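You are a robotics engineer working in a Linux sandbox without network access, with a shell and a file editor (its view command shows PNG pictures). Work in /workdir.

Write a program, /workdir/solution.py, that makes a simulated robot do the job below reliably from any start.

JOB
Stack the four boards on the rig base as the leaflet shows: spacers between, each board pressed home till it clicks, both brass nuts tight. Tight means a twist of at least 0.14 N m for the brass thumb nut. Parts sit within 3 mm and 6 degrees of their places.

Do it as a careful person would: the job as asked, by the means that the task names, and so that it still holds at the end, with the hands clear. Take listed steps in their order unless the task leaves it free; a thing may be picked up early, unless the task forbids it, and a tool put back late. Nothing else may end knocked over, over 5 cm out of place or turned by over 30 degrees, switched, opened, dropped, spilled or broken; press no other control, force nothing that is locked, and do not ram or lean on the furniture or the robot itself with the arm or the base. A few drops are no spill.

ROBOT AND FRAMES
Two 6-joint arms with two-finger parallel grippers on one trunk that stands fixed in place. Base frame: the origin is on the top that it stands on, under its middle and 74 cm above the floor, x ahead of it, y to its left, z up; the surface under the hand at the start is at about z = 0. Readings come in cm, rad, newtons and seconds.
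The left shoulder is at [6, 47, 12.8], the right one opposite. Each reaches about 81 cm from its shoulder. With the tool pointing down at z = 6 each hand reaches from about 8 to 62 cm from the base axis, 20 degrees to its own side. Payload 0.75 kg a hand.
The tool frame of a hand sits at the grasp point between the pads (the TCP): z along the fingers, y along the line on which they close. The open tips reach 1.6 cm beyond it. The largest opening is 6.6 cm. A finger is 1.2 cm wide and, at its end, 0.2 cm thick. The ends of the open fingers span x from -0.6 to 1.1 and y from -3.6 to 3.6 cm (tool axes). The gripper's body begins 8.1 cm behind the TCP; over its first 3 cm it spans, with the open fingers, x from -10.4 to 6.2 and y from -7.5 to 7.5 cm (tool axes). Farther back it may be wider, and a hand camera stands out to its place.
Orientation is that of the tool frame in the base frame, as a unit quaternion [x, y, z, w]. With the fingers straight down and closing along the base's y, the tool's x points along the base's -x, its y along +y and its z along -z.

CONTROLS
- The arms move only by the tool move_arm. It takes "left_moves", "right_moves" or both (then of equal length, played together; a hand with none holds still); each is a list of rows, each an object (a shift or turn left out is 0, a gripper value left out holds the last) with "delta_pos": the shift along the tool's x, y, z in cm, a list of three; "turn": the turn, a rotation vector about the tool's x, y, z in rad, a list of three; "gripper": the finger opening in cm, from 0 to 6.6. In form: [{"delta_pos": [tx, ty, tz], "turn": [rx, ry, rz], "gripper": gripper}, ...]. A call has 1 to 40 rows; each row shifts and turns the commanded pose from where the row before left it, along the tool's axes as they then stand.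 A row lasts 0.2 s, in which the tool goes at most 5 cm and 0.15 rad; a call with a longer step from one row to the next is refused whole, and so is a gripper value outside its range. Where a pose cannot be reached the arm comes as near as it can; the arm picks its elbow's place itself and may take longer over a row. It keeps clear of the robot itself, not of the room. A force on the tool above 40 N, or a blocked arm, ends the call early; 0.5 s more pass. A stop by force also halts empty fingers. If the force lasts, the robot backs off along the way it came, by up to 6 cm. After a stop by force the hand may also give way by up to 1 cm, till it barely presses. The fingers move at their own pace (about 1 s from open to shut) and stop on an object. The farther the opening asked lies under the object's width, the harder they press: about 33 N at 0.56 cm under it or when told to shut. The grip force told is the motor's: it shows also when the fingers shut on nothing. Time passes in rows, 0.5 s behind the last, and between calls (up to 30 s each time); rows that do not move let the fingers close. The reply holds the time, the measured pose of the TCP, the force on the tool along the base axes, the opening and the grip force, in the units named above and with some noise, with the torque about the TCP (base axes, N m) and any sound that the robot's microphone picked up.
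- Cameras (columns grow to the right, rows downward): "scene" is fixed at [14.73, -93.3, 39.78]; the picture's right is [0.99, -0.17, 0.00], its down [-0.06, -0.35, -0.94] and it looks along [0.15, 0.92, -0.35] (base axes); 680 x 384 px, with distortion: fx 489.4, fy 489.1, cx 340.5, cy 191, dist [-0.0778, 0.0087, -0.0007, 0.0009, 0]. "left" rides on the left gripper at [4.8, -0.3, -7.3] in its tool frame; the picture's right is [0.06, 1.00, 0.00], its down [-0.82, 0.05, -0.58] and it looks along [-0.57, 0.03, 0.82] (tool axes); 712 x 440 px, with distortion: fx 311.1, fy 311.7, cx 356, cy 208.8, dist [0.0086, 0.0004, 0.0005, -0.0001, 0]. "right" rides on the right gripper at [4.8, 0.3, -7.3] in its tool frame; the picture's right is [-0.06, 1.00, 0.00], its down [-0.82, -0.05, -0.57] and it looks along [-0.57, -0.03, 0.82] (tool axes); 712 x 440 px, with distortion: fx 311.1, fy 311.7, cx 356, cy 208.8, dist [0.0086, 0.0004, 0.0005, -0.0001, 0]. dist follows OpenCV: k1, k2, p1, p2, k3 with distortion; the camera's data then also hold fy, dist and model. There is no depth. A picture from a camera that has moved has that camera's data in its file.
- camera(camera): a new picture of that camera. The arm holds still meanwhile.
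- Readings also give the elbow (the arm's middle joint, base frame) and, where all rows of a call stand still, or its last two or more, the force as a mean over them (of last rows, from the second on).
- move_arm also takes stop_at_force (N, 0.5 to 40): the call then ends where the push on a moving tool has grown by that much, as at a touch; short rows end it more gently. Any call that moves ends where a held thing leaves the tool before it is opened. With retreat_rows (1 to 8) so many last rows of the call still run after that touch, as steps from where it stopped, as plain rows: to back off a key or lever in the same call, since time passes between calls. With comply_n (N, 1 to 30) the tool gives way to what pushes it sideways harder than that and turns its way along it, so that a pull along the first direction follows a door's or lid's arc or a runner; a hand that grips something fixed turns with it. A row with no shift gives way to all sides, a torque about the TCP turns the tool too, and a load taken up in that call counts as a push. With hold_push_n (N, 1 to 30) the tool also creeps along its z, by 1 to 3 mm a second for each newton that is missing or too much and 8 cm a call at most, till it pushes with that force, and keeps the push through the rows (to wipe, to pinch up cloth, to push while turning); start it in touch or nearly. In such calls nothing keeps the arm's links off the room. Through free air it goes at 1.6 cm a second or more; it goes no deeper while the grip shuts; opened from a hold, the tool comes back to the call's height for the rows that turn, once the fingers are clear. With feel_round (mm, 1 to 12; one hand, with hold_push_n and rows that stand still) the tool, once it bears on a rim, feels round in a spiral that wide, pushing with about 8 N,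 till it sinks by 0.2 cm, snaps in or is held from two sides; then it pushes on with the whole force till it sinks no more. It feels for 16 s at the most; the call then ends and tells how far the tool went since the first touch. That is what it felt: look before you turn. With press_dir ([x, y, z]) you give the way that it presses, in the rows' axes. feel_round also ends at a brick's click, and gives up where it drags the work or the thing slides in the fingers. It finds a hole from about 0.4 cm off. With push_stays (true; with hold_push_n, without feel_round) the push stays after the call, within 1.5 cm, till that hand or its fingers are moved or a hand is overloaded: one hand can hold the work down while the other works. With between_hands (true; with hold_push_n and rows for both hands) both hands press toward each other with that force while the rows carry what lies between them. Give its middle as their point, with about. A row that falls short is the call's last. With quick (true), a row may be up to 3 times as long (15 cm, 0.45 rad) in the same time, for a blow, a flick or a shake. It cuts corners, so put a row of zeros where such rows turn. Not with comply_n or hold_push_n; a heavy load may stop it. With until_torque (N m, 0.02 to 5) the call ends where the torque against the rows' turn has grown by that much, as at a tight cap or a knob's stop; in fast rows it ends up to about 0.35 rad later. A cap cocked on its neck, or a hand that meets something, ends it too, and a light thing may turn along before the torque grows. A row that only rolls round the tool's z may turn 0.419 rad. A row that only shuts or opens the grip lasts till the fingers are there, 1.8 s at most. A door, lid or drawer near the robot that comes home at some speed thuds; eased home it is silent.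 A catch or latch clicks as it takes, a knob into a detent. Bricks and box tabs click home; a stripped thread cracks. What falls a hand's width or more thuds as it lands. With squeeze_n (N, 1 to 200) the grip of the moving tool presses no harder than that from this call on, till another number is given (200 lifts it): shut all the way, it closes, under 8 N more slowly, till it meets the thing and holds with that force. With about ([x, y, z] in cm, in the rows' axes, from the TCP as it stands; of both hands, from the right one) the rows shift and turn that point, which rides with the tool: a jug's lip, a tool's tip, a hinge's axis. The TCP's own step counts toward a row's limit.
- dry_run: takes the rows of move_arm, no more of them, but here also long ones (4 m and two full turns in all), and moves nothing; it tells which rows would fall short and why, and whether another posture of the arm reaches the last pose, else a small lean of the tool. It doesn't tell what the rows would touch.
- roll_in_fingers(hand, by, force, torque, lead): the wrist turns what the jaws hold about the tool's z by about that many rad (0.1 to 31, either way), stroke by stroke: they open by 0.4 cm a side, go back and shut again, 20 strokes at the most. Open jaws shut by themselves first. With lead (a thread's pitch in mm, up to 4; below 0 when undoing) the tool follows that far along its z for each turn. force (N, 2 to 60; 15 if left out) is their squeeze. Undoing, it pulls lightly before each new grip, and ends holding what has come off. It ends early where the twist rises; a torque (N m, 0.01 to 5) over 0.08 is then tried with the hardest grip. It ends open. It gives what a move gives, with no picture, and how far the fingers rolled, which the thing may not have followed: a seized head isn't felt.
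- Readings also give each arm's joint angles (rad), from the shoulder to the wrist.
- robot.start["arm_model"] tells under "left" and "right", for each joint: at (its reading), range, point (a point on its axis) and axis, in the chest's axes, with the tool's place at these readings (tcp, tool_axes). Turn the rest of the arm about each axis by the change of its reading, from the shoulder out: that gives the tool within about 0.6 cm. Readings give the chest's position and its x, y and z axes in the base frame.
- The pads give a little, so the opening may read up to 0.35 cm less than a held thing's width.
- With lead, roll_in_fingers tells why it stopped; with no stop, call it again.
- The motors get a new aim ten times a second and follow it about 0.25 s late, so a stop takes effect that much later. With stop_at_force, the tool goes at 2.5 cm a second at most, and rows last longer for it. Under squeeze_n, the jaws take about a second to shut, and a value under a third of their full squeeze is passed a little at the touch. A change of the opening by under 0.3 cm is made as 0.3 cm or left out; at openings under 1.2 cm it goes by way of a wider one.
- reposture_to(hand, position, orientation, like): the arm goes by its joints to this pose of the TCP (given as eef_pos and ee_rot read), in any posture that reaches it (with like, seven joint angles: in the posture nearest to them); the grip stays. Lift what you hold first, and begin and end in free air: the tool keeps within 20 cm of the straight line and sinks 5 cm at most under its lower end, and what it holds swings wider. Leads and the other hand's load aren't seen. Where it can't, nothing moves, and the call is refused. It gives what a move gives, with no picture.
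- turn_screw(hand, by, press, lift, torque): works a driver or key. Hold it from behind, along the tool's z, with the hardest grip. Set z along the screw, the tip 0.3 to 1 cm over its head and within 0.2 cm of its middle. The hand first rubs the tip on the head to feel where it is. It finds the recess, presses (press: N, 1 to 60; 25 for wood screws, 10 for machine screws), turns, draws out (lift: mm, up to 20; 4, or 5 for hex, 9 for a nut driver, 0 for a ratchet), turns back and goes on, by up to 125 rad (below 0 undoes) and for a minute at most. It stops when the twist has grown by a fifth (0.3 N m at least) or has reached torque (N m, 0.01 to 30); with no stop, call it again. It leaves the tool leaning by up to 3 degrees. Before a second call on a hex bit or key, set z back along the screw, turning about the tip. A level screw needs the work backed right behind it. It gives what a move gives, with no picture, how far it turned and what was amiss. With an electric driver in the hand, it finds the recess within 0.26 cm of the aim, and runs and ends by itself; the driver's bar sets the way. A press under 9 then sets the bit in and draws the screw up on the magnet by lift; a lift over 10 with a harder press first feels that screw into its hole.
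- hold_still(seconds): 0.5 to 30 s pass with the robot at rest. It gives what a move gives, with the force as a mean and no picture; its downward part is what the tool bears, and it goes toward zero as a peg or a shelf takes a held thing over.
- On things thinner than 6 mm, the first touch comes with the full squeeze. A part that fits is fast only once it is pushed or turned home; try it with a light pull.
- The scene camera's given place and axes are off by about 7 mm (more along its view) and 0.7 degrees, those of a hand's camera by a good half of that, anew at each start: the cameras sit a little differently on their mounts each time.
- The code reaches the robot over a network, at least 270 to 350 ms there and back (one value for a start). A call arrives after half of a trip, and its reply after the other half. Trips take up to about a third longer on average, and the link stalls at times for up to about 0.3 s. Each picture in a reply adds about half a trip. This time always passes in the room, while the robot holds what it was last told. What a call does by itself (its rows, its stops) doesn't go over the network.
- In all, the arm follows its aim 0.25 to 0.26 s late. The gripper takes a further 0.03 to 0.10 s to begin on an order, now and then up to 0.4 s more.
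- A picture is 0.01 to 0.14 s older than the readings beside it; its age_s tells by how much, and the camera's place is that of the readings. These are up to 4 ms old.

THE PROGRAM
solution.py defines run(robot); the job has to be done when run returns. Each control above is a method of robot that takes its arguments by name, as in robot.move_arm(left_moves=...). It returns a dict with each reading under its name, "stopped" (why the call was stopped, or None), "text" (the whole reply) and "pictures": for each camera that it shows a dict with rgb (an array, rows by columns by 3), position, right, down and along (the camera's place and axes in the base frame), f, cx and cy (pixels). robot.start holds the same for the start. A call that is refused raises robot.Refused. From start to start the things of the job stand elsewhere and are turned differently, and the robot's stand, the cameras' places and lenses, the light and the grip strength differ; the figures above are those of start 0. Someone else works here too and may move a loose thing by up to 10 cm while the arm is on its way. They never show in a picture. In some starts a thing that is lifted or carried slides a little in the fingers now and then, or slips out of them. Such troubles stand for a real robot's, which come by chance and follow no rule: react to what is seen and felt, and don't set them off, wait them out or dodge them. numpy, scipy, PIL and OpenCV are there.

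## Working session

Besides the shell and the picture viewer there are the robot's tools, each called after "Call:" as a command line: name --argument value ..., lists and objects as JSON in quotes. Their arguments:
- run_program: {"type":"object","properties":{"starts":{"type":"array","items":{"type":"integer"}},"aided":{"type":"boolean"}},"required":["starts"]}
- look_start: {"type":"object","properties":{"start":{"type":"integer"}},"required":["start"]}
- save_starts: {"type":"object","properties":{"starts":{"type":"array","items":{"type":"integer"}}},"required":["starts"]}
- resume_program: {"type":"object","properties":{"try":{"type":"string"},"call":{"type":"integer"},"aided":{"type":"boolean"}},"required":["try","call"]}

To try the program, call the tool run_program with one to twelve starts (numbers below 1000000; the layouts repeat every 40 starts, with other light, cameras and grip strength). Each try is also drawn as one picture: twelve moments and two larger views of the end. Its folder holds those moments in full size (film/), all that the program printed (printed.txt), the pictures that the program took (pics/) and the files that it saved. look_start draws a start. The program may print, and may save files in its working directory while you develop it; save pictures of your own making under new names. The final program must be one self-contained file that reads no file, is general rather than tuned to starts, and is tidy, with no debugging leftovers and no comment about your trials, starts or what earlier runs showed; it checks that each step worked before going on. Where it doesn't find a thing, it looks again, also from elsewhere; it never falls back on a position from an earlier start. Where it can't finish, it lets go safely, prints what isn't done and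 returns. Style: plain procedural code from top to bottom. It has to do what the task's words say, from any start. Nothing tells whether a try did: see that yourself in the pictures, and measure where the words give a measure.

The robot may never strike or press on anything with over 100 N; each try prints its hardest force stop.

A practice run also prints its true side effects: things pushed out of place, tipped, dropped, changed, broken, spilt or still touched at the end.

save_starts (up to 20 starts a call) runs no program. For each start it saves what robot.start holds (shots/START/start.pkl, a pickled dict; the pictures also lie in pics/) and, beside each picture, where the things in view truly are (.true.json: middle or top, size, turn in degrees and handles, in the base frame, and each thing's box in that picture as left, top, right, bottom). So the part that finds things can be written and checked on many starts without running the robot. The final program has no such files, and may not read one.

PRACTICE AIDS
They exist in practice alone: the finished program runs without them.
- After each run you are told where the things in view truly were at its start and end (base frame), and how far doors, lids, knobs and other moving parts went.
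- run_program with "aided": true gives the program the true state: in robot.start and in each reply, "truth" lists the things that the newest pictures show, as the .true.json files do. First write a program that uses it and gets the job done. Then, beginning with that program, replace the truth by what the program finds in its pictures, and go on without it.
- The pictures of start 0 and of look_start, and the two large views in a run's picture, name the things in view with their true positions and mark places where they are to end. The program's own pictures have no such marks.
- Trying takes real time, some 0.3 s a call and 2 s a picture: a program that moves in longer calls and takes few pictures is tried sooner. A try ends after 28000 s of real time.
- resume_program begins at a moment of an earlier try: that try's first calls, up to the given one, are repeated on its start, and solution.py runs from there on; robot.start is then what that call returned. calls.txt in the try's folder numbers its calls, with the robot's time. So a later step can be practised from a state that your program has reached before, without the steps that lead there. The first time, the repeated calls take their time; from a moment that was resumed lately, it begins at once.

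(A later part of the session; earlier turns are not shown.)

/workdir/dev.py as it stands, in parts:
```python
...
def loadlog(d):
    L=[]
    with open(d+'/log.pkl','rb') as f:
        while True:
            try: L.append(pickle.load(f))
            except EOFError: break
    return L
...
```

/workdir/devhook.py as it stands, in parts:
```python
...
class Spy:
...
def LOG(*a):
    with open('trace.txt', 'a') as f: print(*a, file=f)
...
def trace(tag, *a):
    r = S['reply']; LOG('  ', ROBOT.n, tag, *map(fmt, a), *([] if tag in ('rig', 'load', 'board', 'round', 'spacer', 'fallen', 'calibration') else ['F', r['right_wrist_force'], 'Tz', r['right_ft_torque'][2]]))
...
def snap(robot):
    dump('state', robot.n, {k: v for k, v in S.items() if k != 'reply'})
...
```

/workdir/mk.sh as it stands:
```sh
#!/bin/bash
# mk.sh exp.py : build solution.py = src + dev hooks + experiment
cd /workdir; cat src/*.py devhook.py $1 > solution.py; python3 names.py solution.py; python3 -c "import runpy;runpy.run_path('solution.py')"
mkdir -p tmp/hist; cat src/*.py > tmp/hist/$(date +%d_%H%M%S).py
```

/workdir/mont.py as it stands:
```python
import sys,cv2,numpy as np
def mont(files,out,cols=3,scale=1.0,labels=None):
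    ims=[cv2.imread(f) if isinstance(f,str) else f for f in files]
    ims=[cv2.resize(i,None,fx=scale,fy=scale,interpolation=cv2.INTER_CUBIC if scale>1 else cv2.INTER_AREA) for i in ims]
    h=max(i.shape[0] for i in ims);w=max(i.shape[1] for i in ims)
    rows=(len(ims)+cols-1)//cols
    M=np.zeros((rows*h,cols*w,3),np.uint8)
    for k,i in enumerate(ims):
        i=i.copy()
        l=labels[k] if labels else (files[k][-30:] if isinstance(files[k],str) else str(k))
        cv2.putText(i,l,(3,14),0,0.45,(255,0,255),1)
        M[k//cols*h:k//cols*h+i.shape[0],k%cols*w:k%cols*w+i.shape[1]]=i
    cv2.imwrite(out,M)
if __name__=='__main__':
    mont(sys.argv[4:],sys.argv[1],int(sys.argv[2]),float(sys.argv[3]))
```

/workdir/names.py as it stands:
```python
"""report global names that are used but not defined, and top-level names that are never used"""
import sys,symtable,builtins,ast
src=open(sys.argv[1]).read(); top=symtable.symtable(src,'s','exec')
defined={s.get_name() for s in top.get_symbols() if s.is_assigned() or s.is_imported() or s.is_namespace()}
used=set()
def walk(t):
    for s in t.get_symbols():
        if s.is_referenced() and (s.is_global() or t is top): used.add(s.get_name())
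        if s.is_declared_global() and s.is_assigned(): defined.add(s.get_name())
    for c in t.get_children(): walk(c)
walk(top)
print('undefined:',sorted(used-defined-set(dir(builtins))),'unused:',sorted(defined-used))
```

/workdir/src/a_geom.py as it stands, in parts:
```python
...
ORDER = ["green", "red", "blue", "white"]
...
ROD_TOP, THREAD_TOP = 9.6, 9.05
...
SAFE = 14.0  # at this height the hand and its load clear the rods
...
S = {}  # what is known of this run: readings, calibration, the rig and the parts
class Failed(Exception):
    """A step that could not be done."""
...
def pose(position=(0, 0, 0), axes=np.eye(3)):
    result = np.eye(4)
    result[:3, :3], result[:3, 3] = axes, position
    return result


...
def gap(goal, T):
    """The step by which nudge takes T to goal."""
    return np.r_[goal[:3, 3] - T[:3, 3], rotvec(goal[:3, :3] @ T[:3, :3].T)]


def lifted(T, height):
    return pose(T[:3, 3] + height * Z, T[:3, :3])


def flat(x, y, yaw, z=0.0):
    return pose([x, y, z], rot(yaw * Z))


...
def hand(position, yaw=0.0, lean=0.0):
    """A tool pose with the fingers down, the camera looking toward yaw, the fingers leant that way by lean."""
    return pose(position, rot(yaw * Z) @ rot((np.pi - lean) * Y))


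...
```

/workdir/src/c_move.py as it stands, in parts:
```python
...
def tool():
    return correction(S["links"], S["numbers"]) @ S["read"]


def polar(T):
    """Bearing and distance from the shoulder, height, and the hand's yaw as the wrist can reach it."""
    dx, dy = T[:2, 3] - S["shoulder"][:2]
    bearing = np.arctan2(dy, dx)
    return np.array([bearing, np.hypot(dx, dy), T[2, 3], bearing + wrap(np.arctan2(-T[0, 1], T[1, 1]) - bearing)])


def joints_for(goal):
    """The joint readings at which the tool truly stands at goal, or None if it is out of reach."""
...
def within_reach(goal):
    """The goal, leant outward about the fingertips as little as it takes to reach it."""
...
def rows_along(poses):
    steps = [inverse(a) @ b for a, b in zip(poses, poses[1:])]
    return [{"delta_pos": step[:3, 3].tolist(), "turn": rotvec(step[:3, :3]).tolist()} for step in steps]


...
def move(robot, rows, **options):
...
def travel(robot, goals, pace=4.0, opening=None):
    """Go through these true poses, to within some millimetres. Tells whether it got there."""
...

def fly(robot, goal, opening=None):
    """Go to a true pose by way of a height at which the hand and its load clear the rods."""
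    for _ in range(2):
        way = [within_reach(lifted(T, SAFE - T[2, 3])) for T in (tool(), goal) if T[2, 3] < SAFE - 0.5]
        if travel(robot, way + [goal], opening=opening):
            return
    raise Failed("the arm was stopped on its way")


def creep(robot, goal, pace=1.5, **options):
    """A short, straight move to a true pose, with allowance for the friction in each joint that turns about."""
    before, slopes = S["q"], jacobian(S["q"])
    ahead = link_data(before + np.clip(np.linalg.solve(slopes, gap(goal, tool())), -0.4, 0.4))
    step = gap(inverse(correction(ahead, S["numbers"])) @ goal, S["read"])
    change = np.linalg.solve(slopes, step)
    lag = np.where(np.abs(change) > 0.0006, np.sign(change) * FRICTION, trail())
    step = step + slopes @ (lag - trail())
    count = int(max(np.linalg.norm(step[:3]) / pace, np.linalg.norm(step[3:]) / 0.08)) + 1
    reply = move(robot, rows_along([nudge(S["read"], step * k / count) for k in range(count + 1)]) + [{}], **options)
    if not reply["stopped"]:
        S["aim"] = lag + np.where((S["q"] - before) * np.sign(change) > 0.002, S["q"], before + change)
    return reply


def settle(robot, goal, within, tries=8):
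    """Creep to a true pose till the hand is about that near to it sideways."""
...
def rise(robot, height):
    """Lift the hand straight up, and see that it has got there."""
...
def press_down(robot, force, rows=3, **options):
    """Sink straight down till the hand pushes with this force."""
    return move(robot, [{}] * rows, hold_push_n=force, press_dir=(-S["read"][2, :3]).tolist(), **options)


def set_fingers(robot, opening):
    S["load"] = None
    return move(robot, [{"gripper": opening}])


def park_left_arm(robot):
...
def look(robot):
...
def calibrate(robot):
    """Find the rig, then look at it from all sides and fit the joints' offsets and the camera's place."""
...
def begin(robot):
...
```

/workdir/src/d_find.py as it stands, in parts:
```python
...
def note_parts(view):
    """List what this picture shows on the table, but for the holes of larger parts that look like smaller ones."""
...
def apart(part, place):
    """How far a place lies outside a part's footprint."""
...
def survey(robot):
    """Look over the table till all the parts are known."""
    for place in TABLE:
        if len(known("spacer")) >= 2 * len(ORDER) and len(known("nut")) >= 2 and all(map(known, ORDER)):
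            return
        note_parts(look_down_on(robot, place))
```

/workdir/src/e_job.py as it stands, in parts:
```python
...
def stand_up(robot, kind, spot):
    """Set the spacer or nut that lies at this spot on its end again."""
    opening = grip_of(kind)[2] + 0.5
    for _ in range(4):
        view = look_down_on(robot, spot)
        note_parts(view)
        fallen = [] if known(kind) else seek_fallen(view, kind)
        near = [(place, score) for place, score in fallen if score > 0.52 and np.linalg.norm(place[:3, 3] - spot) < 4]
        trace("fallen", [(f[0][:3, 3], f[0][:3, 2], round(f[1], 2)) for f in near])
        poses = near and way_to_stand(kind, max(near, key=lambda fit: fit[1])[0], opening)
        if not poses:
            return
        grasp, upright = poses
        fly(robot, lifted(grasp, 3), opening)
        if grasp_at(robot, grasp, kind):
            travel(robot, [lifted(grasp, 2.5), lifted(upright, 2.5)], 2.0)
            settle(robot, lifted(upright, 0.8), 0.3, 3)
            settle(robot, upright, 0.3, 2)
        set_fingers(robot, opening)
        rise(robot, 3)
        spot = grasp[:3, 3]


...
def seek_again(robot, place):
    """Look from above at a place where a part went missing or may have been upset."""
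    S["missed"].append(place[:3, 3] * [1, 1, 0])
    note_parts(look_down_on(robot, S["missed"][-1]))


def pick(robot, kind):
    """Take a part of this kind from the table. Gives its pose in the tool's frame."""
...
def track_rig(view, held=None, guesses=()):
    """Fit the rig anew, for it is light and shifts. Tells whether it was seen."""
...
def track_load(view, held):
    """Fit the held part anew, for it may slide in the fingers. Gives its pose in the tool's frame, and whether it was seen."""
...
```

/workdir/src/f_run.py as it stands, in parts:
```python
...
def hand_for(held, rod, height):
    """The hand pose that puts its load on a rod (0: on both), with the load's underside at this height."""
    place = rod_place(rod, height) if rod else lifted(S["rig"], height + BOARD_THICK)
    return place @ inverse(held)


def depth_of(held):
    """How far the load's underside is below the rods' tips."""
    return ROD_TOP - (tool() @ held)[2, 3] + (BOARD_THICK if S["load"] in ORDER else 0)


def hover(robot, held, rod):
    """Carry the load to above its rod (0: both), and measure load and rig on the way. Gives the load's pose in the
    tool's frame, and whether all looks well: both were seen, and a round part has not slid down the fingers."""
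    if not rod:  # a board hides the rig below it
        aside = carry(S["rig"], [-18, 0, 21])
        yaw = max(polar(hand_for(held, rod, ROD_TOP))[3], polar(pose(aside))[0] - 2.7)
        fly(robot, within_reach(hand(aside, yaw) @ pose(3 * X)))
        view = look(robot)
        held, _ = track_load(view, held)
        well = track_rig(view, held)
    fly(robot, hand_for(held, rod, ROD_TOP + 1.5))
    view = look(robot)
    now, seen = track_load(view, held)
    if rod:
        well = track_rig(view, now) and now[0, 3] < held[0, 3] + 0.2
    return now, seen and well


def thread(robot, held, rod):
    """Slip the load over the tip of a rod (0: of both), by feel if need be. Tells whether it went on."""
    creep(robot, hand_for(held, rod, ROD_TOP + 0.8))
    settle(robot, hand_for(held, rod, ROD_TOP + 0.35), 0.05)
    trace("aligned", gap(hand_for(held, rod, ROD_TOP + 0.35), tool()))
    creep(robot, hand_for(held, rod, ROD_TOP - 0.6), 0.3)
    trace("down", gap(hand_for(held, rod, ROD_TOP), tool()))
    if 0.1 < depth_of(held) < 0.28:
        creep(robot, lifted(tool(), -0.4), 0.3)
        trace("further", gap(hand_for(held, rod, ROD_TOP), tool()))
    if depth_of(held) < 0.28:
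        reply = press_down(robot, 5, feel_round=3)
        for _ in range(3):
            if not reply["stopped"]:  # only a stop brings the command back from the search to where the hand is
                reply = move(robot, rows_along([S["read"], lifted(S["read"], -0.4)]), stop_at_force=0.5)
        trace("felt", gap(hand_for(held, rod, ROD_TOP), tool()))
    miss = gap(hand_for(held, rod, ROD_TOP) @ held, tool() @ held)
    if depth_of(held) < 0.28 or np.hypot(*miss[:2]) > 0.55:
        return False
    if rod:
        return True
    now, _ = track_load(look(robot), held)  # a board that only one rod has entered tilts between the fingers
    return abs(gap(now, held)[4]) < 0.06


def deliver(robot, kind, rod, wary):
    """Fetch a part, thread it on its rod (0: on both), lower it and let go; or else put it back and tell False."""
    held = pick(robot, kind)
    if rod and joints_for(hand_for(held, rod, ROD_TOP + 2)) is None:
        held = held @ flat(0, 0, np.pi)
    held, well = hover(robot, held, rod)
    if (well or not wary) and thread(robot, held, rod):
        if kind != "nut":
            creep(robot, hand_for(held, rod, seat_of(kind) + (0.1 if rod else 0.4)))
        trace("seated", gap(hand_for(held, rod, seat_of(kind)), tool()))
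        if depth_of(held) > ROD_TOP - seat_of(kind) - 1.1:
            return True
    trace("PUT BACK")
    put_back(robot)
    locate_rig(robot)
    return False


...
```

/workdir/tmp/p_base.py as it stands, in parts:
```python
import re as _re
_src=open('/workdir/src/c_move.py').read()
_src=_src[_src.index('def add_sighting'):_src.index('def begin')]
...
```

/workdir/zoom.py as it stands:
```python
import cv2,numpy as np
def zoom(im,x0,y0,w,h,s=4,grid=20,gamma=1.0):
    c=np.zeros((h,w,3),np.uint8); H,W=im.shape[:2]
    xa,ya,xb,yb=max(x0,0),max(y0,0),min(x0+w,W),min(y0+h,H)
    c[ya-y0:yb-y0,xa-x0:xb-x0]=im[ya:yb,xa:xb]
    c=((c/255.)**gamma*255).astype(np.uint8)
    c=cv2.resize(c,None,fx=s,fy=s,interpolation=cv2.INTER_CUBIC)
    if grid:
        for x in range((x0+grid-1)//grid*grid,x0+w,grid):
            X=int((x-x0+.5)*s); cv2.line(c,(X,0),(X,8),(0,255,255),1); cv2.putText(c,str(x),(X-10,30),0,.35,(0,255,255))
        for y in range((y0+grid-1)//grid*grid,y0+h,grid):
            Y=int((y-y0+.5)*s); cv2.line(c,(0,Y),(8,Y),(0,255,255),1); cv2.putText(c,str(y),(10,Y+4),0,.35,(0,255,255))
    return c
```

```bash
cd /workdir && python3 - <<'E'
s=open('src/f_run.py').read()
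old=s[s.index('def thread('):s.index('def deliver(')]
new='''def thread(robot, held, rod):
    """Slip the load over the tip of a rod (0: of both), by feel if need be. Tells whether it went on."""
    bearing = polar(S["rig"])[0]
    short = flat(-0.06 * np.cos(bearing), -0.06 * np.sin(bearing), 0)  # the arm yields outward where the load meets a rim
    creep(robot, short @ hand_for(held, rod, ROD_TOP + 0.8))
    settle(robot, short @ hand_for(held, rod, ROD_TOP + 0.35), 0.05)
    trace("aligned", gap(hand_for(held, rod, ROD_TOP + 0.35), tool()))
    creep(robot, short @ hand_for(held, rod, ROD_TOP - 0.6), 0.3)
    trace("down", gap(hand_for(held, rod, ROD_TOP), tool()))
    if 0.1 < depth_of(held) < 0.28 and offset_of(held, rod) < 0.3:
        creep(robot, lifted(tool(), -0.4), 0.3)
        trace("further", gap(hand_for(held, rod, ROD_TOP), tool()))
    if depth_of(held) < 0.28:
        reply = press_down(robot, 5, feel_round=3)
        for _ in range(3):
            if not reply["stopped"]:  # only a stop brings the command back from the search to where the hand is
                reply = move(robot, rows_along([S["read"], lifted(S["read"], -0.4)]), stop_at_force=0.5)
        trace("felt", gap(hand_for(held, rod, ROD_TOP), tool()))
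    if depth_of(held) < 0.28 or offset_of(held, rod) > min(depth_of(held), 0.55):
        return False
    if rod:
        return True
    now, _ = track_load(look(robot), held)  # a board that only one rod has entered tilts between the fingers
    return abs(gap(now, held)[4]) < 0.06


'''
s=s.replace(old,new)
s=s.replace('''def hover(robot''','''def offset_of(held, rod):
    """How far the load is sideways from where its rod (0: both) is taken to be."""
    return np.hypot(*gap(hand_for(held, rod, ROD_TOP) @ held, tool() @ held)[:2])


def hover(robot''')
s=s.replace('''        view = look(robot)
        held, _ = track_load(view, held)
        well = track_rig(view, held)
''','''        view, before = look(robot), S["rig"]
        held, _ = track_load(view, held)
        well = track_rig(view, held)
        if np.hypot(*gap(S["rig"], before)[:2]) < 0.2:  # it has not moved, and the last look from above was the finer one
            S["rig"] = before
''')
open('src/f_run.py','w').write(s)
E
cat exp/e11.py; ls exp runs | tr '\n' ' ' | cut -c1-1500; grep -n "put_on\|felt\|PUT" runs/025_start19/trace.txt | sed -n 1,40p | cut -c1-100
```

```text
def run(robot):
    global ROBOT, next_part
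    robot = ROBOT = Spy(robot)
    real_next = next_part
    def tilted(tag):
        LOG(robot.n, tag, [(t['name'][:5], t['centre'], t['yaw'], t['tilt']) for t in robot.truth if t.get('tilt', 0) > 8 and ('spacer' in t['name'] or 'brass' in t['name'])])
    try:
        begin(robot); park_left_arm(robot)
        for view in calibrate(robot): note_parts(view)
        survey(robot)
        LOG('known', [len(known(k)) for k in ['spacer', 'nut'] + ORDER])
        next_part = lambda robot, kind: min(known(kind), key=lambda p: polar(p['place'])[1]) if known(kind) else real_next(robot, kind)
        put_on(robot, 'spacer', 1)
        def roomy(p): return min(apart(o, p['place']) for o in S['parts'] + [dict(kind='rig', place=S['rig'])] if o is not p) * (22 < polar(p['place'])[1] < 48)
        next_part = lambda robot, kind: max(known(kind), key=roomy)
        for kind, yaw, lean, up in [('spacer', 0.5, 0.8, 1.5), ('nut', -0.8, 0.75, 1.5), ('spacer', -1.2, 0.85, 2.5), ('nut', 1.0, 0.9, 3.0)]:
            pick(robot, kind)
            at = tool()[:3, 3] * [1, 1, 0]
            g = hand(at + (2 + up) * Z, polar(tool())[0] + yaw, lean)
            if joints_for(g) is None: g = hand(at + (2 + up) * Z, polar(tool())[0], lean)
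            travel(robot, [lifted(tool(), 3), lifted(g, 3), g])
            set_fingers(robot, 4)
            creep(robot, lifted(tool(), 3))
            for k in range(3):
                S['tag'] = 'fallen_' + kind
                view = look_down_on(robot, at); note_parts(view); tilted('dropped ' + kind)
                fallen = seek_fallen(view, kind, at, 14)
                if fallen is None: break
                stand_up(robot, kind, fallen)
    except Exception: LOG(traceback.format_exc()[-600:])
    snap(robot); LOG('end', robot.n)
exp: e1.py e10.py e11.py e12.py e2.py e3.py e4.py e5.py e6.py e7.py e8.py e9.py none.py  runs: 002_start1 004_start0 005_start0 006_start0 006_start1 006_start5 007_start3 008_start0 008_start25 009_start0 010_start1 010_start14 010_start19 010_start27 010_start3 010_start36 010_start38 010_start9 011_start0 012_start0 013_start0 014_start0 015_start0 016_start0 016_start1 016_start3 017_start1 018_start14 018_start17 018_start19 018_start2 018_start25 018_start27 018_start35 018_start36 018_start4 018_start5 018_start6 018_start9 019_start2 020_start11 020_start18 020_start2 020_start21 020_start30 020_start32 021_start14 021_start17 021_start18 021_start19 021_start2 021_start25 021_start27 021_start32 021_start35 021_start4 021_start5 021_start9 022_start17 022_start19 022_start2 022_start35 022_start4 022_start8 024_start19 024_start2 025_start10 025_start12 025_start13 025_start16 025_start19 025_start25 025_start32 025_start35 025_start4 025_start6 025_start7 025_start8 
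13:32 put_on spacer -1 t 77.1
22:55 put_on spacer 1 t 114.4
32:76 put_on green 0 t 149.7
43:108 put_on spacer -1 t 205.7
52:129 put_on spacer 1 t 240.4
61:152 put_on red 0 t 278.8
72:187 put_on spacer -1 t 337.7
81:205 put_on spacer 1 t 367.4
90:228 put_on blue 0 t 405.6
97:   246 felt [ 1.1  1.9 26.3 -2.4  0.3 -0.4] F [-0.9, -0.9, 1.9] Tz -0.04
106:263 put_on spacer -1 t 479.2
117:284 put_on spacer 1 t 513.0
126:304 put_on white 0 t 546.8
134:   331 felt [-0.4 -0.6  6.8 -0.2 -0.  -0.2] F [1.6, 0.7, 0.9] Tz -0.04
136:   332 PUT BACK F [1.6, 0.7, 0.9] Tz -0.04
146:   365 felt [ 1.2  2.2  5.6 -0.8  0.4  0. ] F [-1.2, -1.7, 3.2] Tz -0.14
152:378 put_on nut -1 t 691.7
216:498 put_on nut 1 t 946.9
```

```bash
cd /workdir && cat > exp/e13.py <<'E'

def run(robot):
    global ROBOT, next_part, known
    robot = ROBOT = Spy(robot)
    real_next, real_known = next_part, known
    def tilted(tag):
        LOG(robot.n, tag, [(t['name'][:5], t['centre'], t['yaw'], t['tilt']) for t in robot.truth if t.get('tilt', 0) > 8 and ('spacer' in t['name'] or 'brass' in t['name'])])
    try:
        begin(robot); park_left_arm(robot)
        for view in calibrate(robot): note_parts(view)
        survey(robot)
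        LOG('known', [len(known(k)) for k in ['spacer', 'nut'] + ORDER])
        def roomy(p): return min(apart(o, p['place']) for o in S['parts'] + [dict(kind='rig', place=S['rig'])] if o is not p) * (22 < polar(p['place'])[1] < 48)
        for kind, yaw, lean, up in [('spacer', 0.5, 0.8, 1.5), ('nut', -0.8, 0.75, 1.5), ('spacer', -1.2, 0.85, 2.5), ('nut', 1.0, 0.9, 3.0)]:
            known = real_known
            next_part = lambda robot, kind: max(known(kind), key=roomy)
            pick(robot, kind)
            others = list(known(kind))
            at = tool()[:3, 3] * [1, 1, 0]
            g = hand(at + (2 + up) * Z, polar(tool())[0] + yaw, lean)
            if joints_for(g) is None: g = hand(at + (2 + up) * Z, polar(tool())[0], lean)
            travel(robot, [lifted(tool(), 3), lifted(g, 3), g])
            set_fingers(robot, 4)
            rise(robot, 3)
            known = lambda k: [p for p in real_known(k) if k != kind or all(apart(o, p['place']) > 0.5 for o in others)]
            S['missed'] = []
            seek_again(robot, pose(at)); tilted('dropped ' + kind)
            try: part = real_next(robot, kind); LOG(robot.n, 'GOT', part['place'][:3, 3] - at)
            except Failed as e: LOG(robot.n, 'FAILED', e)
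            tilted('after')
    except Exception: LOG(traceback.format_exc()[-600:])
    snap(robot); LOG('end', robot.n)
E
./mk.sh exp/e13.py
```

```text
undefined: [] unused: ['copy', 'own', 'restore', 'time']
```

Call:
run_program --starts '[0,3,9,21]' --aided true

```text
start 0: the program ran to its end; ended at 587 s after 221 calls; force stops 1, the hardest at 56 N; side effects: none; picture: runs/026_start0/film.png
truly, at the start (base frame, cm): nylon spacer middle [17.9, -22.2, 0.8], turned -118.0 degrees; nylon spacer middle [25.3, -23.9, 0.8], turned -116.0 degrees; nylon spacer middle [25.8, -13.7, 0.8], turned -59.0 degrees; nylon spacer middle [16.2, -27.7, 0.8], turned -119.0 degrees; nylon spacer middle [19.0, -18.4, 0.8], turned -109.0 degrees; nylon spacer middle [28.0, -29.1, 0.8], turned -72.0 degrees; nylon spacer middle [21.8, -1.8, 0.8], turned 18.0 degrees; nylon spacer middle [18.7, -34.9, 0.8], turned 158.0 degrees; green rig board middle [42.8, -36.8, 1.1], turned -76.0 degrees; red rig board middle [33.4, -4.6, 1.1], turned -94.0 degrees; blue rig board middle [34.1, -38.7, 1.1], turned -86.0 degrees; white rig board middle [41.9, -7.4, 1.1], turned -92.0 degrees; brass thumb nut middle [27.8, -19.2, 0.9], turned -92.0 degrees; brass thumb nut middle [19.9, -27.4, 0.9], turned -171.0 degrees; thumb nut middle [28.0, 36.2, 11.4], turned -90.0 degrees; cage lid middle [28.0, 29.0, 11.5], turned -90.0 degrees
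truly, at the end (base frame, cm): nylon spacer middle [17.9, -22.2, 0.8], turned -118.0 degrees; nylon spacer middle [25.3, -23.9, 0.8], turned -116.0 degrees; nylon spacer middle [20.8, -13.1, 0.8], turned -10.0 degrees; nylon spacer middle [16.2, -27.7, 0.8], turned -119.0 degrees; nylon spacer middle [19.0, -18.4, 0.8], turned -109.0 degrees; nylon spacer middle [28.0, -29.1, 0.8], turned -72.0 degrees; nylon spacer middle [23.0, -0.2, 0.8], turned 83.0 degrees; nylon spacer middle [18.7, -34.9, 0.8], turned 158.0 degrees; green rig board middle [42.8, -36.8, 1.1], turned -76.0 degrees; red rig board middle [33.4, -4.6, 1.1], turned -94.0 degrees; blue rig board middle [34.1, -38.7, 1.1], turned -86.0 degrees; white rig board middle [41.9, -7.4, 1.1], turned -92.0 degrees; brass thumb nut middle [28.2, -20.5, 1.0], turned 112.0 degrees; brass thumb nut middle [20.1, -27.3, 1.2], turned 101.0 degrees; thumb nut middle [28.0, 36.2, 11.4], turned -90.0 degrees; rig base middle [35.5, -22.0, 4.8], turned -90.0 degrees

start 3: the program ran to its end; ended at 480 s after 193 calls; force stops 0; side effects: none; picture: runs/026_start3/film.png
truly, at the start (base frame, cm): nylon spacer middle [24.1, -33.2, 0.8], turned -101.0 degrees; nylon spacer middle [31.2, -32.7, 0.8], turned -124.0 degrees; green rig board middle [37.4, -40.4, 1.1], turned -80.0 degrees; red rig board middle [28.9, -5.1, 1.1], turned -86.0 degrees; blue rig board middle [27.1, -40.8, 1.1], turned -90.0 degrees; white rig board middle [38.8, -6.7, 1.1], turned -91.0 degrees; brass thumb nut middle [21.8, -17.7, 0.9], turned -65.0 degrees; brass thumb nut middle [21.8, -24.0, 0.9], turned -88.0 degrees; thumb nut middle [23.0, 36.2, 11.4], turned -90.0 degrees; cage lid middle [23.0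, 29.0, 11.5], turned -90.0 degrees; card stand middle [22.0, 44.0, 2.2], turned -90.0 degrees; leaflet middle [59.0, 29.0, 13.3], turned -90.0 degrees; rig base middle [30.5, -22.0, 4.8], turned -90.0 degrees; card cage middle [23.0, 29.0, 5.8], turned -90.0 degrees; thumb nut middle [23.0, 21.8, 11.4], turned -90.0 degrees; black cartridge middle [22.0, -67.6, 0.9], turned -84.0 degrees
truly, at the end (base frame, cm): nylon spacer middle [17.7, -17.0, 0.8], turned 66.0 degrees; nylon spacer middle [24.1, -33.2, 0.8], turned -101.0 degrees; nylon spacer middle [13.3, -14.7, 0.8], turned -16.0 degrees; nylon spacer middle [17.6, -22.3, 0.8], turned -30.0 degrees; nylon spacer middle [11.0, -7.0, 0.6], turned 105.0 degrees; nylon spacer middle [23.0, 3.1, 0.8], turned 173.0 degrees; nylon spacer middle [31.2, -32.7, 0.8], turned -124.0 degrees; green rig board middle [37.4, -40.4, 1.1], turned -80.0 degrees; red rig board middle [28.9, -5.1, 1.1], turned -86.0 degrees; blue rig board middle [27.1, -40.8, 1.1], turned -90.0 degrees; white rig board middle [38.8, -6.7, 1.1], turned -91.0 degrees; brass thumb nut middle [21.8, -17.7, 0.9], turned -65.0 degrees; brass thumb nut middle [18.8, -23.9, 0.9], turned -86.0 degrees; thumb nut middle [23.0, 36.2, 11.4], turned -90.0 degrees; rig base middle [30.5, -22.0, 4.8], turned -90.0 degrees; cage lid middle [23.0, 29.0, 11.5], turned -90.0 degrees
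truly, parts that move: white kit box left back ear turns from 90 (shut) to 0 (open) degrees: 0 at the start, 0 to 0 on the way, 0 at the end; white kit box left side turns from 90 (shut) to 0 (open) degrees: 0 at the start, 0 to 0 on the way, 0 at the end

start 9: the program ran to its end; ended at 402 s after 161 calls; force stops 0; side effects: none; picture: runs/026_start9/film.png
truly, at the start (base frame, cm): nylon spacer middle [35.6, -31.7, 0.8], turned -108.0 degrees; nylon spacer middle [28.0, -35.4, 0.8], turned -102.0 degrees; green rig board middle [46.3, -36.7, 1.1], turned -83.0 degrees; red rig board middle [32.8, -3.2, 1.1], turned -81.0 degrees; blue rig board middle [35.2, -41.0, 1.1], turned -67.0 degrees; white rig board middle [44.0, -5.0, 1.1], turned 159.0 degrees; brass thumb nut middle [23.7, -20.9, 0.9], turned 123.0 degrees; brass thumb nut middle [25.8, -26.2, 0.9], turned -85.0 degrees; thumb nut middle [28.0, 36.2, 11.4], turned -90.0 degrees; processor card middle [28.0, 33.2, 6.6], turned -90.0 degrees; card stand middle [27.0, 44.0, 2.2], turned -90.0 degrees; cage lid middle [28.0, 29.0, 11.5], turned -90.0 degrees; new card middle [28.0, 30.4, 6.6], turned -90.0 degrees; program card middle [28.0, 27.6, 6.6], turned -90.0 degrees; card cage middle [28.0, 29.0, 5.8], turned -90.0 degrees; serial card middle [28.0, 24.8, 6.6], turned -90.0 degrees
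truly, at the end (base frame, cm): green rig board middle [46.3, -36.7, 1.1], turned -83.0 degrees; red rig board middle [32.8, -3.2, 1.1], turned -81.0 degrees; blue rig board middle [35.2, -41.0, 1.1], turned -67.0 degrees; white rig board middle [44.0, -5.0, 1.1], turned 159.0 degrees; brass thumb nut middle [23.5, -20.4, 0.9], turned 123.0 degrees; brass thumb nut middle [26.8, -21.7, 1.2], turned 125.0 degrees; thumb nut middle [28.0, 36.2, 11.4], turned -90.0 degrees; leaflet middle [64.3, -26.8, 13.3], turned -92.0 degrees; processor card middle [28.0, 33.2, 6.6], turned -90.0 degrees; card stand middle [27.0, 44.0, 2.2], turned -90.0 degrees; cage lid middle [28.0, 29.0, 11.5], turned -90.0 degrees; new card middle [28.0, 30.4, 6.6], turned -90.0 degrees; program card middle [28.0, 27.6, 6.6], turned -90.0 degrees; card cage middle [28.0, 29.0, 5.8], turned -90.0 degrees; serial card middle [28.0, 24.8, 6.6], turned -90.0 degrees; thumb nut middle [28.0, 21.8, 11.4], turned -90.0 degrees

start 21: the program ran to its end; ended at 503 s after 204 calls; force stops 0; side effects: none; picture: runs/026_start21/film.png
truly, at the start (base frame, cm): nylon spacer middle [28.8, -31.7, 0.8], turned 175.0 degrees; nylon spacer middle [28.9, -10.0, 0.8], turned -107.0 degrees; nylon spacer middle [26.4, -26.2, 0.8], turned -58.0 degrees; nylon spacer middle [16.9, -17.2, 0.8], turned -92.0 degrees; nylon spacer middle [26.0, -1.3, 0.8], turned -97.0 degrees; nylon spacer middle [20.1, -35.8, 0.8], turned -53.0 degrees; green rig board middle [41.1, -37.1, 1.1], turned -86.0 degrees; red rig board middle [35.5, -4.6, 1.1], turned -101.0 degrees; blue rig board middle [32.2, -41.9, 1.1], turned -100.0 degrees; white rig board middle [44.4, -8.2, 1.1], turned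 -84.0 degrees; brass thumb nut middle [27.3, -20.1, 0.9], turned -78.0 degrees; brass thumb nut middle [22.8, -21.5, 0.9], turned -104.0 degrees; thumb nut middle [28.0, 36.2, 11.4], turned -90.0 degrees; processor card middle [28.0, 33.2, 6.6], turned -90.0 degrees; cage lid middle [28.0, 29.0, 11.5], turned -90.0 degrees; new card middle [28.0, 30.4, 6.6], turned -90.0 degrees
truly, at the end (base frame, cm): nylon spacer middle [28.8, -31.7, 0.8], turned 175.0 degrees; nylon spacer middle [28.9, -10.0, 0.8], turned -107.0 degrees; nylon spacer middle [26.4, -26.2, 0.8], turned -58.0 degrees; nylon spacer middle [26.0, -1.3, 0.8], turned -97.0 degrees; nylon spacer middle [20.1, -35.8, 0.8], turned -53.0 degrees; green rig board middle [41.1, -37.1, 1.1], turned -86.0 degrees; red rig board middle [35.5, -4.6, 1.1], turned -101.0 degrees; blue rig board middle [32.2, -41.9, 1.1], turned -100.0 degrees; white rig board middle [44.4, -8.2, 1.1], turned -84.0 degrees; brass thumb nut middle [29.5, -22.3, 0.9], turned 144.0 degrees; brass thumb nut middle [23.5, -21.3, 0.9], turned -45.0 degrees; thumb nut middle [28.0, 36.2, 11.4], turned -90.0 degrees; leaflet middle [61.0, -27.3, 13.3], turned -88.0 degrees; processor card middle [28.0, 33.2, 6.6], turned -90.0 degrees; cage lid middle [28.0, 29.0, 11.5], turned -90.0 degrees; new card middle [28.0, 30.4, 6.6], turned -90.0 degrees
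```

```bash
cd /workdir && for d in runs/026*; do echo $d; grep -v "calibration\|  round" $d/trace.txt | cut -c1-230; done
```

```text
runs/026_start0
known [8, 2, 1, 1, 1, 1]
   29 round 0.90 36 [ 0.01 -0.07 -0.03]
40 dropped spacer [('nylon', [22.9, -0.1, 0.6], 36.0, 90)]
42 stand_up spacer t 89.0
   44 fallen [(array([22.58, -0.21,  0.56]), array([-0.61,  0.79, -0.  ]), np.float64(0.9))]
   60 fallen []
60 GOT [ 1.23  1.02 -0.  ]
60 after [('nylon', [23.0, -0.2, 0.8], 83.0, 180)]
   62 round 1.00 40 [ 0.02  0.05 -0.08]
72 dropped nut [('nylon', [23.0, -0.2, 0.8], 83.0, 180), ('brass', [20.1, -27.3, 1.2], 101.0, 90)]
108 stand_up nut t 261.1
   110 fallen []
110 stand_up nut t 271.7
   112 fallen []
112 stand_up nut t 276.0
   114 fallen []
114 stand_up nut t 280.2
   116 fallen []
116 stand_up nut t 287.2
   118 fallen []
118 FAILED no nut was found
118 after [('nylon', [23.0, -0.2, 0.8], 83.0, 180), ('brass', [20.1, -27.3, 1.2], 101.0, 90)]
   120 round 0.93 37 [-0.14 -0.02  0.  ]
130 dropped spacer [('nylon', [20.8, -13.1, 0.8], -10.0, 180), ('nylon', [23.0, -0.2, 0.8], 83.0, 180), ('brass', [20.1, -27.3, 1.2], 101.0, 90)]
130 GOT [-4.89  0.14 -0.  ]
130 after [('nylon', [20.8, -13.1, 0.8], -10.0, 180), ('nylon', [23.0, -0.2, 0.8], 83.0, 180), ('brass', [20.1, -27.3, 1.2], 101.0, 90)]
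   132 round 0.97 39 [-0.09  0.04 -0.12]
144 dropped nut [('nylon', [20.8, -13.1, 0.8], -10.0, 180), ('nylon', [23.0, -0.2, 0.8], 83.0, 180), ('brass', [29.4, -20.7, 0.9], 58.0, 180), ('brass', [20.1, -27.3, 1.2], 101.0, 90)]
180 stand_up nut t 478.8
   182 fallen [(array([ 29.  , -20.85,   1.21]), array([-0.78, -0.1 ,  0.61]), np.float64(0.54))]
   198 fallen [(array([ 29.8 , -20.84,   1.21]), array([-0.76,  0.2 ,  0.61]), np.float64(0.7))]
198 stand_up nut t 528.7
   200 fallen [(array([ 29.8 , -20.83,   1.21]), array([-0.78,  0.13,  0.61]), np.float64(0.8))]
  ! 212 move_arm None stopped in row 1 (right hand): the force on the tool passed its limit at 56 N (the readings are from after the 2.81
   215 fallen [(array([ 28.18, -20.71,   1.21]), array([ 0.78, -0.1 ,  0.61]), np.float64(0.91))]
215 stand_up nut t 570.5
   217 fallen [(array([ 28.15, -20.7 ,   1.21]), array([ 0.78, -0.12,  0.61]), np.float64(0.89))]
217 stand_up nut t 574.6
   219 fallen []
219 stand_up nut t 579.1
   221 fallen [(array([ 28.15, -20.7 ,   1.21]), array([ 0.78, -0.1 ,  0.61]), np.float64(0.83))]
221 FAILED no nut was found
221 after [('nylon', [20.8, -13.1, 0.8], -10.0, 180), ('nylon', [23.0, -0.2, 0.8], 83.0, 180), ('brass', [28.2, -20.5, 1.0], 112.0, 52), ('brass', [20.1, -27.3, 1.2], 101.0, 90)]
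end 221
runs/026_start21
known [8, 2, 1, 1, 1, 1]
   37 round 0.90 36 [-0.04  0.06 -0.  ]
47 dropped spacer [('nylon', [17.7, -16.7, 0.6], -161.0, 90)]
49 stand_up spacer t 102.6
   51 fallen [(array([ 18.18, -15.98,   0.56]), array([-0.36,  0.93,  0.  ]), np.float64(1.0))]
   66 fallen []
66 GOT [ 1.19  0.13 -0.  ]
66 after [('nylon', [18.0, -16.6, 0.8], 159.0, 180)]
   68 round 0.80 32 [-0.01 -0.03 -0.02]
78 dropped nut [('nylon', [18.0, -16.6, 0.8], 159.0, 180), ('brass', [23.8, -21.3, 1.0], -159.0, 52)]
80 stand_up nut t 165.3
   82 fallen [(array([ 24.13, -20.66,   1.21]), array([-0.74, -0.28,  0.61]), np.float64(1.0))]
   96 fallen []
96 GOT [ 0.3  -0.21 -0.  ]
96 after [('nylon', [18.0, -16.6, 0.8], 159.0, 180)]
   98 round 0.88 35 [-0.04 -0.03  0.  ]
109 dropped spacer [('nylon', [16.9, -14.9, 0.6], 117.0, 90)]
111 stand_up spacer t 243.1
   113 fallen [(array([ 17.44, -14.15,   0.56]), array([0.89, 0.45, 0.  ]), np.float64(0.76))]
   130 fallen []
130 GOT [-1.03  1.69 -0.  ]
130 after [('nylon', [17.0, -14.7, 0.8], 117.0, 180)]
   132 round 0.93 37 [ 0.04 -0.05 -0.08]
143 dropped nut [('nylon', [17.0, -14.7, 0.8], 117.0, 180), ('brass', [28.5, -21.8, 0.9], 18.0, 180)]
179 stand_up nut t 429.9
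   181 fallen [(array([ 29.08, -21.16,   1.21]), array([-0.61, -0.51,  0.61]), np.float64(0.67))]
   196 fallen [(array([ 30.07, -21.57,   1.21]), array([-0.53, -0.59,  0.61]), np.float64(0.67))]
196 stand_up nut t 482.6
   198 fallen [(array([ 30.15, -21.56,   1.21]), array([-0.03, -0.79,  0.61]), np.float64(0.67))]
198 stand_up nut t 487.0
   200 fallen [(array([ 30.05, -21.58,   1.21]), array([-0.46, -0.64,  0.61]), np.float64(0.65))]
200 stand_up nut t 491.4
   202 fallen [(array([ 30.08, -21.58,   1.21]), array([-0.47, -0.64,  0.61]), np.float64(0.7))]
202 stand_up nut t 496.0
   204 fallen []
204 FAILED no nut was found
204 after [('nylon', [17.0, -14.7, 0.8], 117.0, 180), ('brass', [29.5, -22.3, 0.9], 144.0, 180)]
end 204
runs/026_start3
known [8, 2, 1, 1, 1, 1]
   35 round 0.90 36 [-0.02  0.02 -0.01]
46 dropped spacer [('nylon', [14.0, -6.4, 0.6], -73.0, 90)]
48 stand_up spacer t 97.8
   50 fallen [(array([13.47, -6.32,  0.56]), array([-0.32,  0.95,  0.  ]), np.float64(0.98))]
   63 fallen []
63 GOT [-0.13  0.7  -0.  ]
63 after [('nylon', [14.1, -6.1, 1.0], 108.0, 164)]
   65 round 0.82 33 [-0.03  0.03 -0.07]
76 dropped nut [('brass', [22.0, -24.2, 1.2], -81.0, 90)]
78 stand_up nut t 155.6
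   80 fallen [(array([ 21.29, -24.21,   1.18]), array([-0.99, -0.13, -0.  ]), np.float64(0.55))]
   94 fallen []
94 GOT [-0.51  0.37 -0.  ]
94 after []
   96 round 0.93 37 [ 0.   -0.05 -0.01]
108 dropped spacer [('nylon', [13.3, -6.4, 0.6], 107.0, 90)]
110 stand_up spacer t 233.9
   112 fallen [(array([12.75, -6.38,  0.56]), array([0.96, 0.29, 0.  ]), np.float64(0.9))]
128 FAILED the arm was stopped on its way
128 after [('nylon', [11.0, -7.0, 0.6], 105.0, 90)]
   131 round 0.78 31 [-0.03 -0.02 -0.06]
141 dropped nut [('nylon', [11.0, -7.0, 0.6], 105.0, 90), ('brass', [18.8, -23.7, 1.2], -84.0, 90)]
177 stand_up nut t 432.1
   179 fallen [(array([ 18.35, -24.02,   1.18]), array([ 0.06, -1.  ,  0.  ]), np.float64(0.55))]
   193 fallen []
193 GOT [-3.24 -0.15 -0.  ]
193 after []
end 193
runs/026_start9
known [8, 2, 1, 1, 1, 1]
   29 round 0.93 37 [ 0.   -0.07  0.01]
39 dropped spacer []
39 GOT [-0.16  0.69 -0.  ]
39 after []
   41 round 0.82 33 [ 0.01 -0.   -0.06]
52 dropped nut [('brass', [25.8, -25.6, 1.2], -96.0, 90)]
54 stand_up nut t 111.0
   56 fallen [(array([ 25.99, -25.76,   1.18]), array([-0.99,  0.13, -0.  ]), np.float64(0.71))]
   70 fallen []
70 GOT [-0.56  0.71 -0.  ]
70 after []
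   72 round 0.97 39 [-0.    0.03  0.01]
81 dropped spacer [('nylon', [13.4, -4.8, 0.6], -77.0, 90)]
83 stand_up spacer t 184.1
   85 fallen [(array([14.12, -4.95,  0.56]), array([0.98, 0.18, 0.  ]), np.float64(0.88))]
   103 fallen []
103 GOT [-3.87 -0.38 -0.  ]
103 after []
   105 round 0.90 36 [-0.02 -0.01 -0.06]
115 dropped nut [('brass', [26.8, -21.7, 1.2], 125.0, 90)]
151 stand_up nut t 372.3
   153 fallen []
153 stand_up nut t 382.2
   155 fallen []
155 stand_up nut t 386.4
   157 fallen [(array([ 27.6 , -21.78,   1.18]), array([0.79, 0.62, 0.  ]), np.float64(0.54))]
157 stand_up nut t 390.7
   159 fallen [(array([ 27.51, -22.  ,   1.21]), array([0.72, 0.32, 0.61]), np.float64(0.54))]
159 stand_up nut t 394.8
   161 fallen []
161 FAILED no nut was found
161 after [('brass', [26.8, -21.7, 1.2], 125.0, 90)]
end 161
```

```bash
cd /workdir && grep -c "put_on" runs/0{18,19,20,21,22,24,25}*/trace.txt | awk -F: '{s+=$2} END{print "put_ons",s, NR}'; grep -B1 "LOST" runs/0{16,17,18,19,20,21,22,24,25}*/trace.txt | cut -c1-170; sed -n '205,214p' runs/026_start0/calls.txt | cut -c1-200; sed -n '122,130p' runs/026_start3/calls.txt | cut -c1-200; python3 - <<'E'
import sys; sys.path.insert(0,'/workdir')
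from dev import *
for d,ns in (('runs/026_start0',range(207,214)),('runs/026_start3',range(124,129))):
    for e in loadlog(d):
        if e[0]=='call' and e[1] in ns and 'right_eef_pos' in e[4]: print(e[1],e[2],len(e[3].get('right_moves',[])),e[4]['right_eef_pos'],e[4]['right_opening'],e[4]['right_wrist_force'],(e[4]['text'].split('\n')[0])[:230])
E
```

```text
put_ons 367 51
runs/018_start14/trace.txt-  ! 363 move_arm None stopped in row 4 (right hand): the held thing left the tool; the commanded pose is now the measured one 0.0
runs/018_start14/trace.txt:   363 LOST [ 23.6  -26.27   4.71] F [-1.4, -1.2, 0.0] Tz -0.03
--
runs/021_start14/trace.txt-  ! 400 move_arm None stopped in row 4 (right hand): the held thing left the tool; the commanded pose is now the measured one 0.0
runs/021_start14/trace.txt:   400 LOST [ 23.59 -26.41   4.6 ] F [-2.3, -0.8, 0.0] Tz -0.08
205 546.0 s move_arm
206 547.4 s move_arm
207 556.3 s move_arm
208 557.6 s move_arm
209 558.8 s move_arm
210 560.0 s move_arm
211 561.3 s move_arm
212 562.7 s move_arm
213 564.1 s move_arm
214 570.5 s move_arm
122 259.7 s move_arm
123 260.7 s move_arm
124 261.7 s move_arm
125 263.0 s move_arm
126 264.6 s move_arm
127 267.7 s move_arm
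128 268.7 s move_arm
129 270.4 s move_arm
130 278.8 s move_arm
207 move_arm 40 [28.81, -20.98, 2.64] 2.21 [2.7, 7.1, -3.2] clock: 556.3
208 move_arm 2 [29.0, -20.36, 3.0] 2.21 [4.2, 6.8, -2.4] clock: 557.6
209 move_arm 2 [29.0, -20.24, 2.66] 2.21 [-2.4, -7.6, 3.8] clock: 558.8
210 move_arm 2 [28.97, -20.09, 2.26] 2.21 [-3.6, -1.2, 18.8] clock: 560.0
211 move_arm 2 [28.96, -20.08, 2.24] 2.21 [-9.2, -7.1, 25.8] clock: 561.3
212 move_arm 1 [28.74, -20.69, 2.27] 2.81 [-2.5, -3.5, 1.2] clock: 562.7
213 move_arm 3 [28.89, -20.4, 5.44] 2.81 [0.0, 0.3, -4.7] clock: 564.1
124 move_arm 3 [11.5, -6.19, 3.68] 1.02 [-0.4, 0.7, 1.1] clock: 261.7
125 move_arm 1 [11.49, -6.16, 3.66] 3.02 [-0.1, 3.2, 1.8] clock: 263.0
126 move_arm 4 [11.52, -6.07, 6.68] 3.02 [0.7, -1.4, -5.5] clock: 264.6
127 move_arm 30 [11.66, -6.39, 16.81] 6.6 [0.9, -10.1, -2.6] clock: 267.7
128 move_arm 22 [11.66, -6.37, 16.83] 6.6 [-0.3, -8.4, -2.8] clock: 268.7
```

```bash
cd /workdir && python3 - <<'E'
import sys; sys.path.insert(0,'/workdir')
from dev import *
for d,ns in (('runs/026_start3',range(126,129)),):
    for e in loadlog(d):
        if e[0]=='call' and e[1] in ns and 'right_eef_pos' in e[4]: print(e[1],e[4]['right_ee_rot'],e[4]['right_joint angles'],[l[:400] for l in e[4]['text'].split('\n') if not l.startswith(('left_','right_','chest','clock','truth'))][:3])
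E
grep -n "round\|LOST\|put_on\|stand" runs/021_start14/trace.txt | tail -32 | head -14 | cut -c1-100
```

```text
126 [0.934, 0.12, 0.329, -0.071] [1.744, 0.257, 0.0, 1.963, -0.846, 0.986, -1.141] ["right joints allow a turn about the tool's z of: [0.524, -1.92]"]
127 [0.961, -0.089, 0.262, -0.007] [1.677, 0.218, 0.0, 1.58, -0.524, 1.463, -1.192] ["right hand out of reach, approached as far as the arm can: row 11 (row 11: the arm would meet the robot's body; short by 0.4 cm and 0.087 rad)", "right joints allow a turn about the tool's z of: [0.0, -1.745]"]
128 [0.961, -0.089, 0.262, -0.007] [1.677, 0.218, 0.0, 1.58, -0.524, 1.463, -1.192] ["right hand out of reach, approached as far as the arm can: row 1 (row 1: the arm would meet the robot's body; short by 0.3 cm and 0.052 rad)", "right joints allow a turn about the tool's z of: [0.0, -1.745]"]
1:40 put_on spacer -1 t 86.4
9:59 put_on spacer 1 t 119.3
17:83 put_on green 0 t 158.4
27:108 put_on spacer -1 t 201.7
35:125 put_on spacer 1 t 227.7
43:142 put_on red 0 t 254.0
53:169 put_on spacer -1 t 299.3
61:186 put_on spacer 1 t 325.2
69:206 put_on blue 0 t 356.1
79:230 put_on spacer -1 t 396.7
87:248 put_on spacer 1 t 424.3
97:268 put_on white 0 t 465.9
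115:316 put_on nut -1 t 550.0
163:393 put_on nut 1 t 731.5
```

```bash
cd /workdir && python3 - <<'E'
s=open('src/c_move.py').read()
old=s[s.index('def fly('):s.index('def creep(')]
new='''def fly(robot, goal, opening=None):
    """Go to a true pose by way of a height at which the hand and its load clear the rods."""
    for _ in range(3):
        way = [within_reach(lifted(T, SAFE - T[2, 3])) for T in (tool(), goal) if T[2, 3] < SAFE - 0.5]
        if travel(robot, way + [goal], opening=opening):
            return
        if tool()[2, 3] > SAFE - 0.5:  # the robot's own body may be in the way
            creep(robot, pose(5 * X) @ tool())
    raise Failed("the arm was stopped on its way")


'''
open('src/c_move.py','w').write(s.replace(old,new))
s=open('src/e_job.py').read()
s=s.replace("            settle(robot, upright, 0.3, 2)\n","            creep(robot, upright)\n")
open('src/e_job.py','w').write(s)
E
./mk.sh exp/none.py
```

```text
undefined: [] unused: ['copy', 'own', 'restore', 'time']
```

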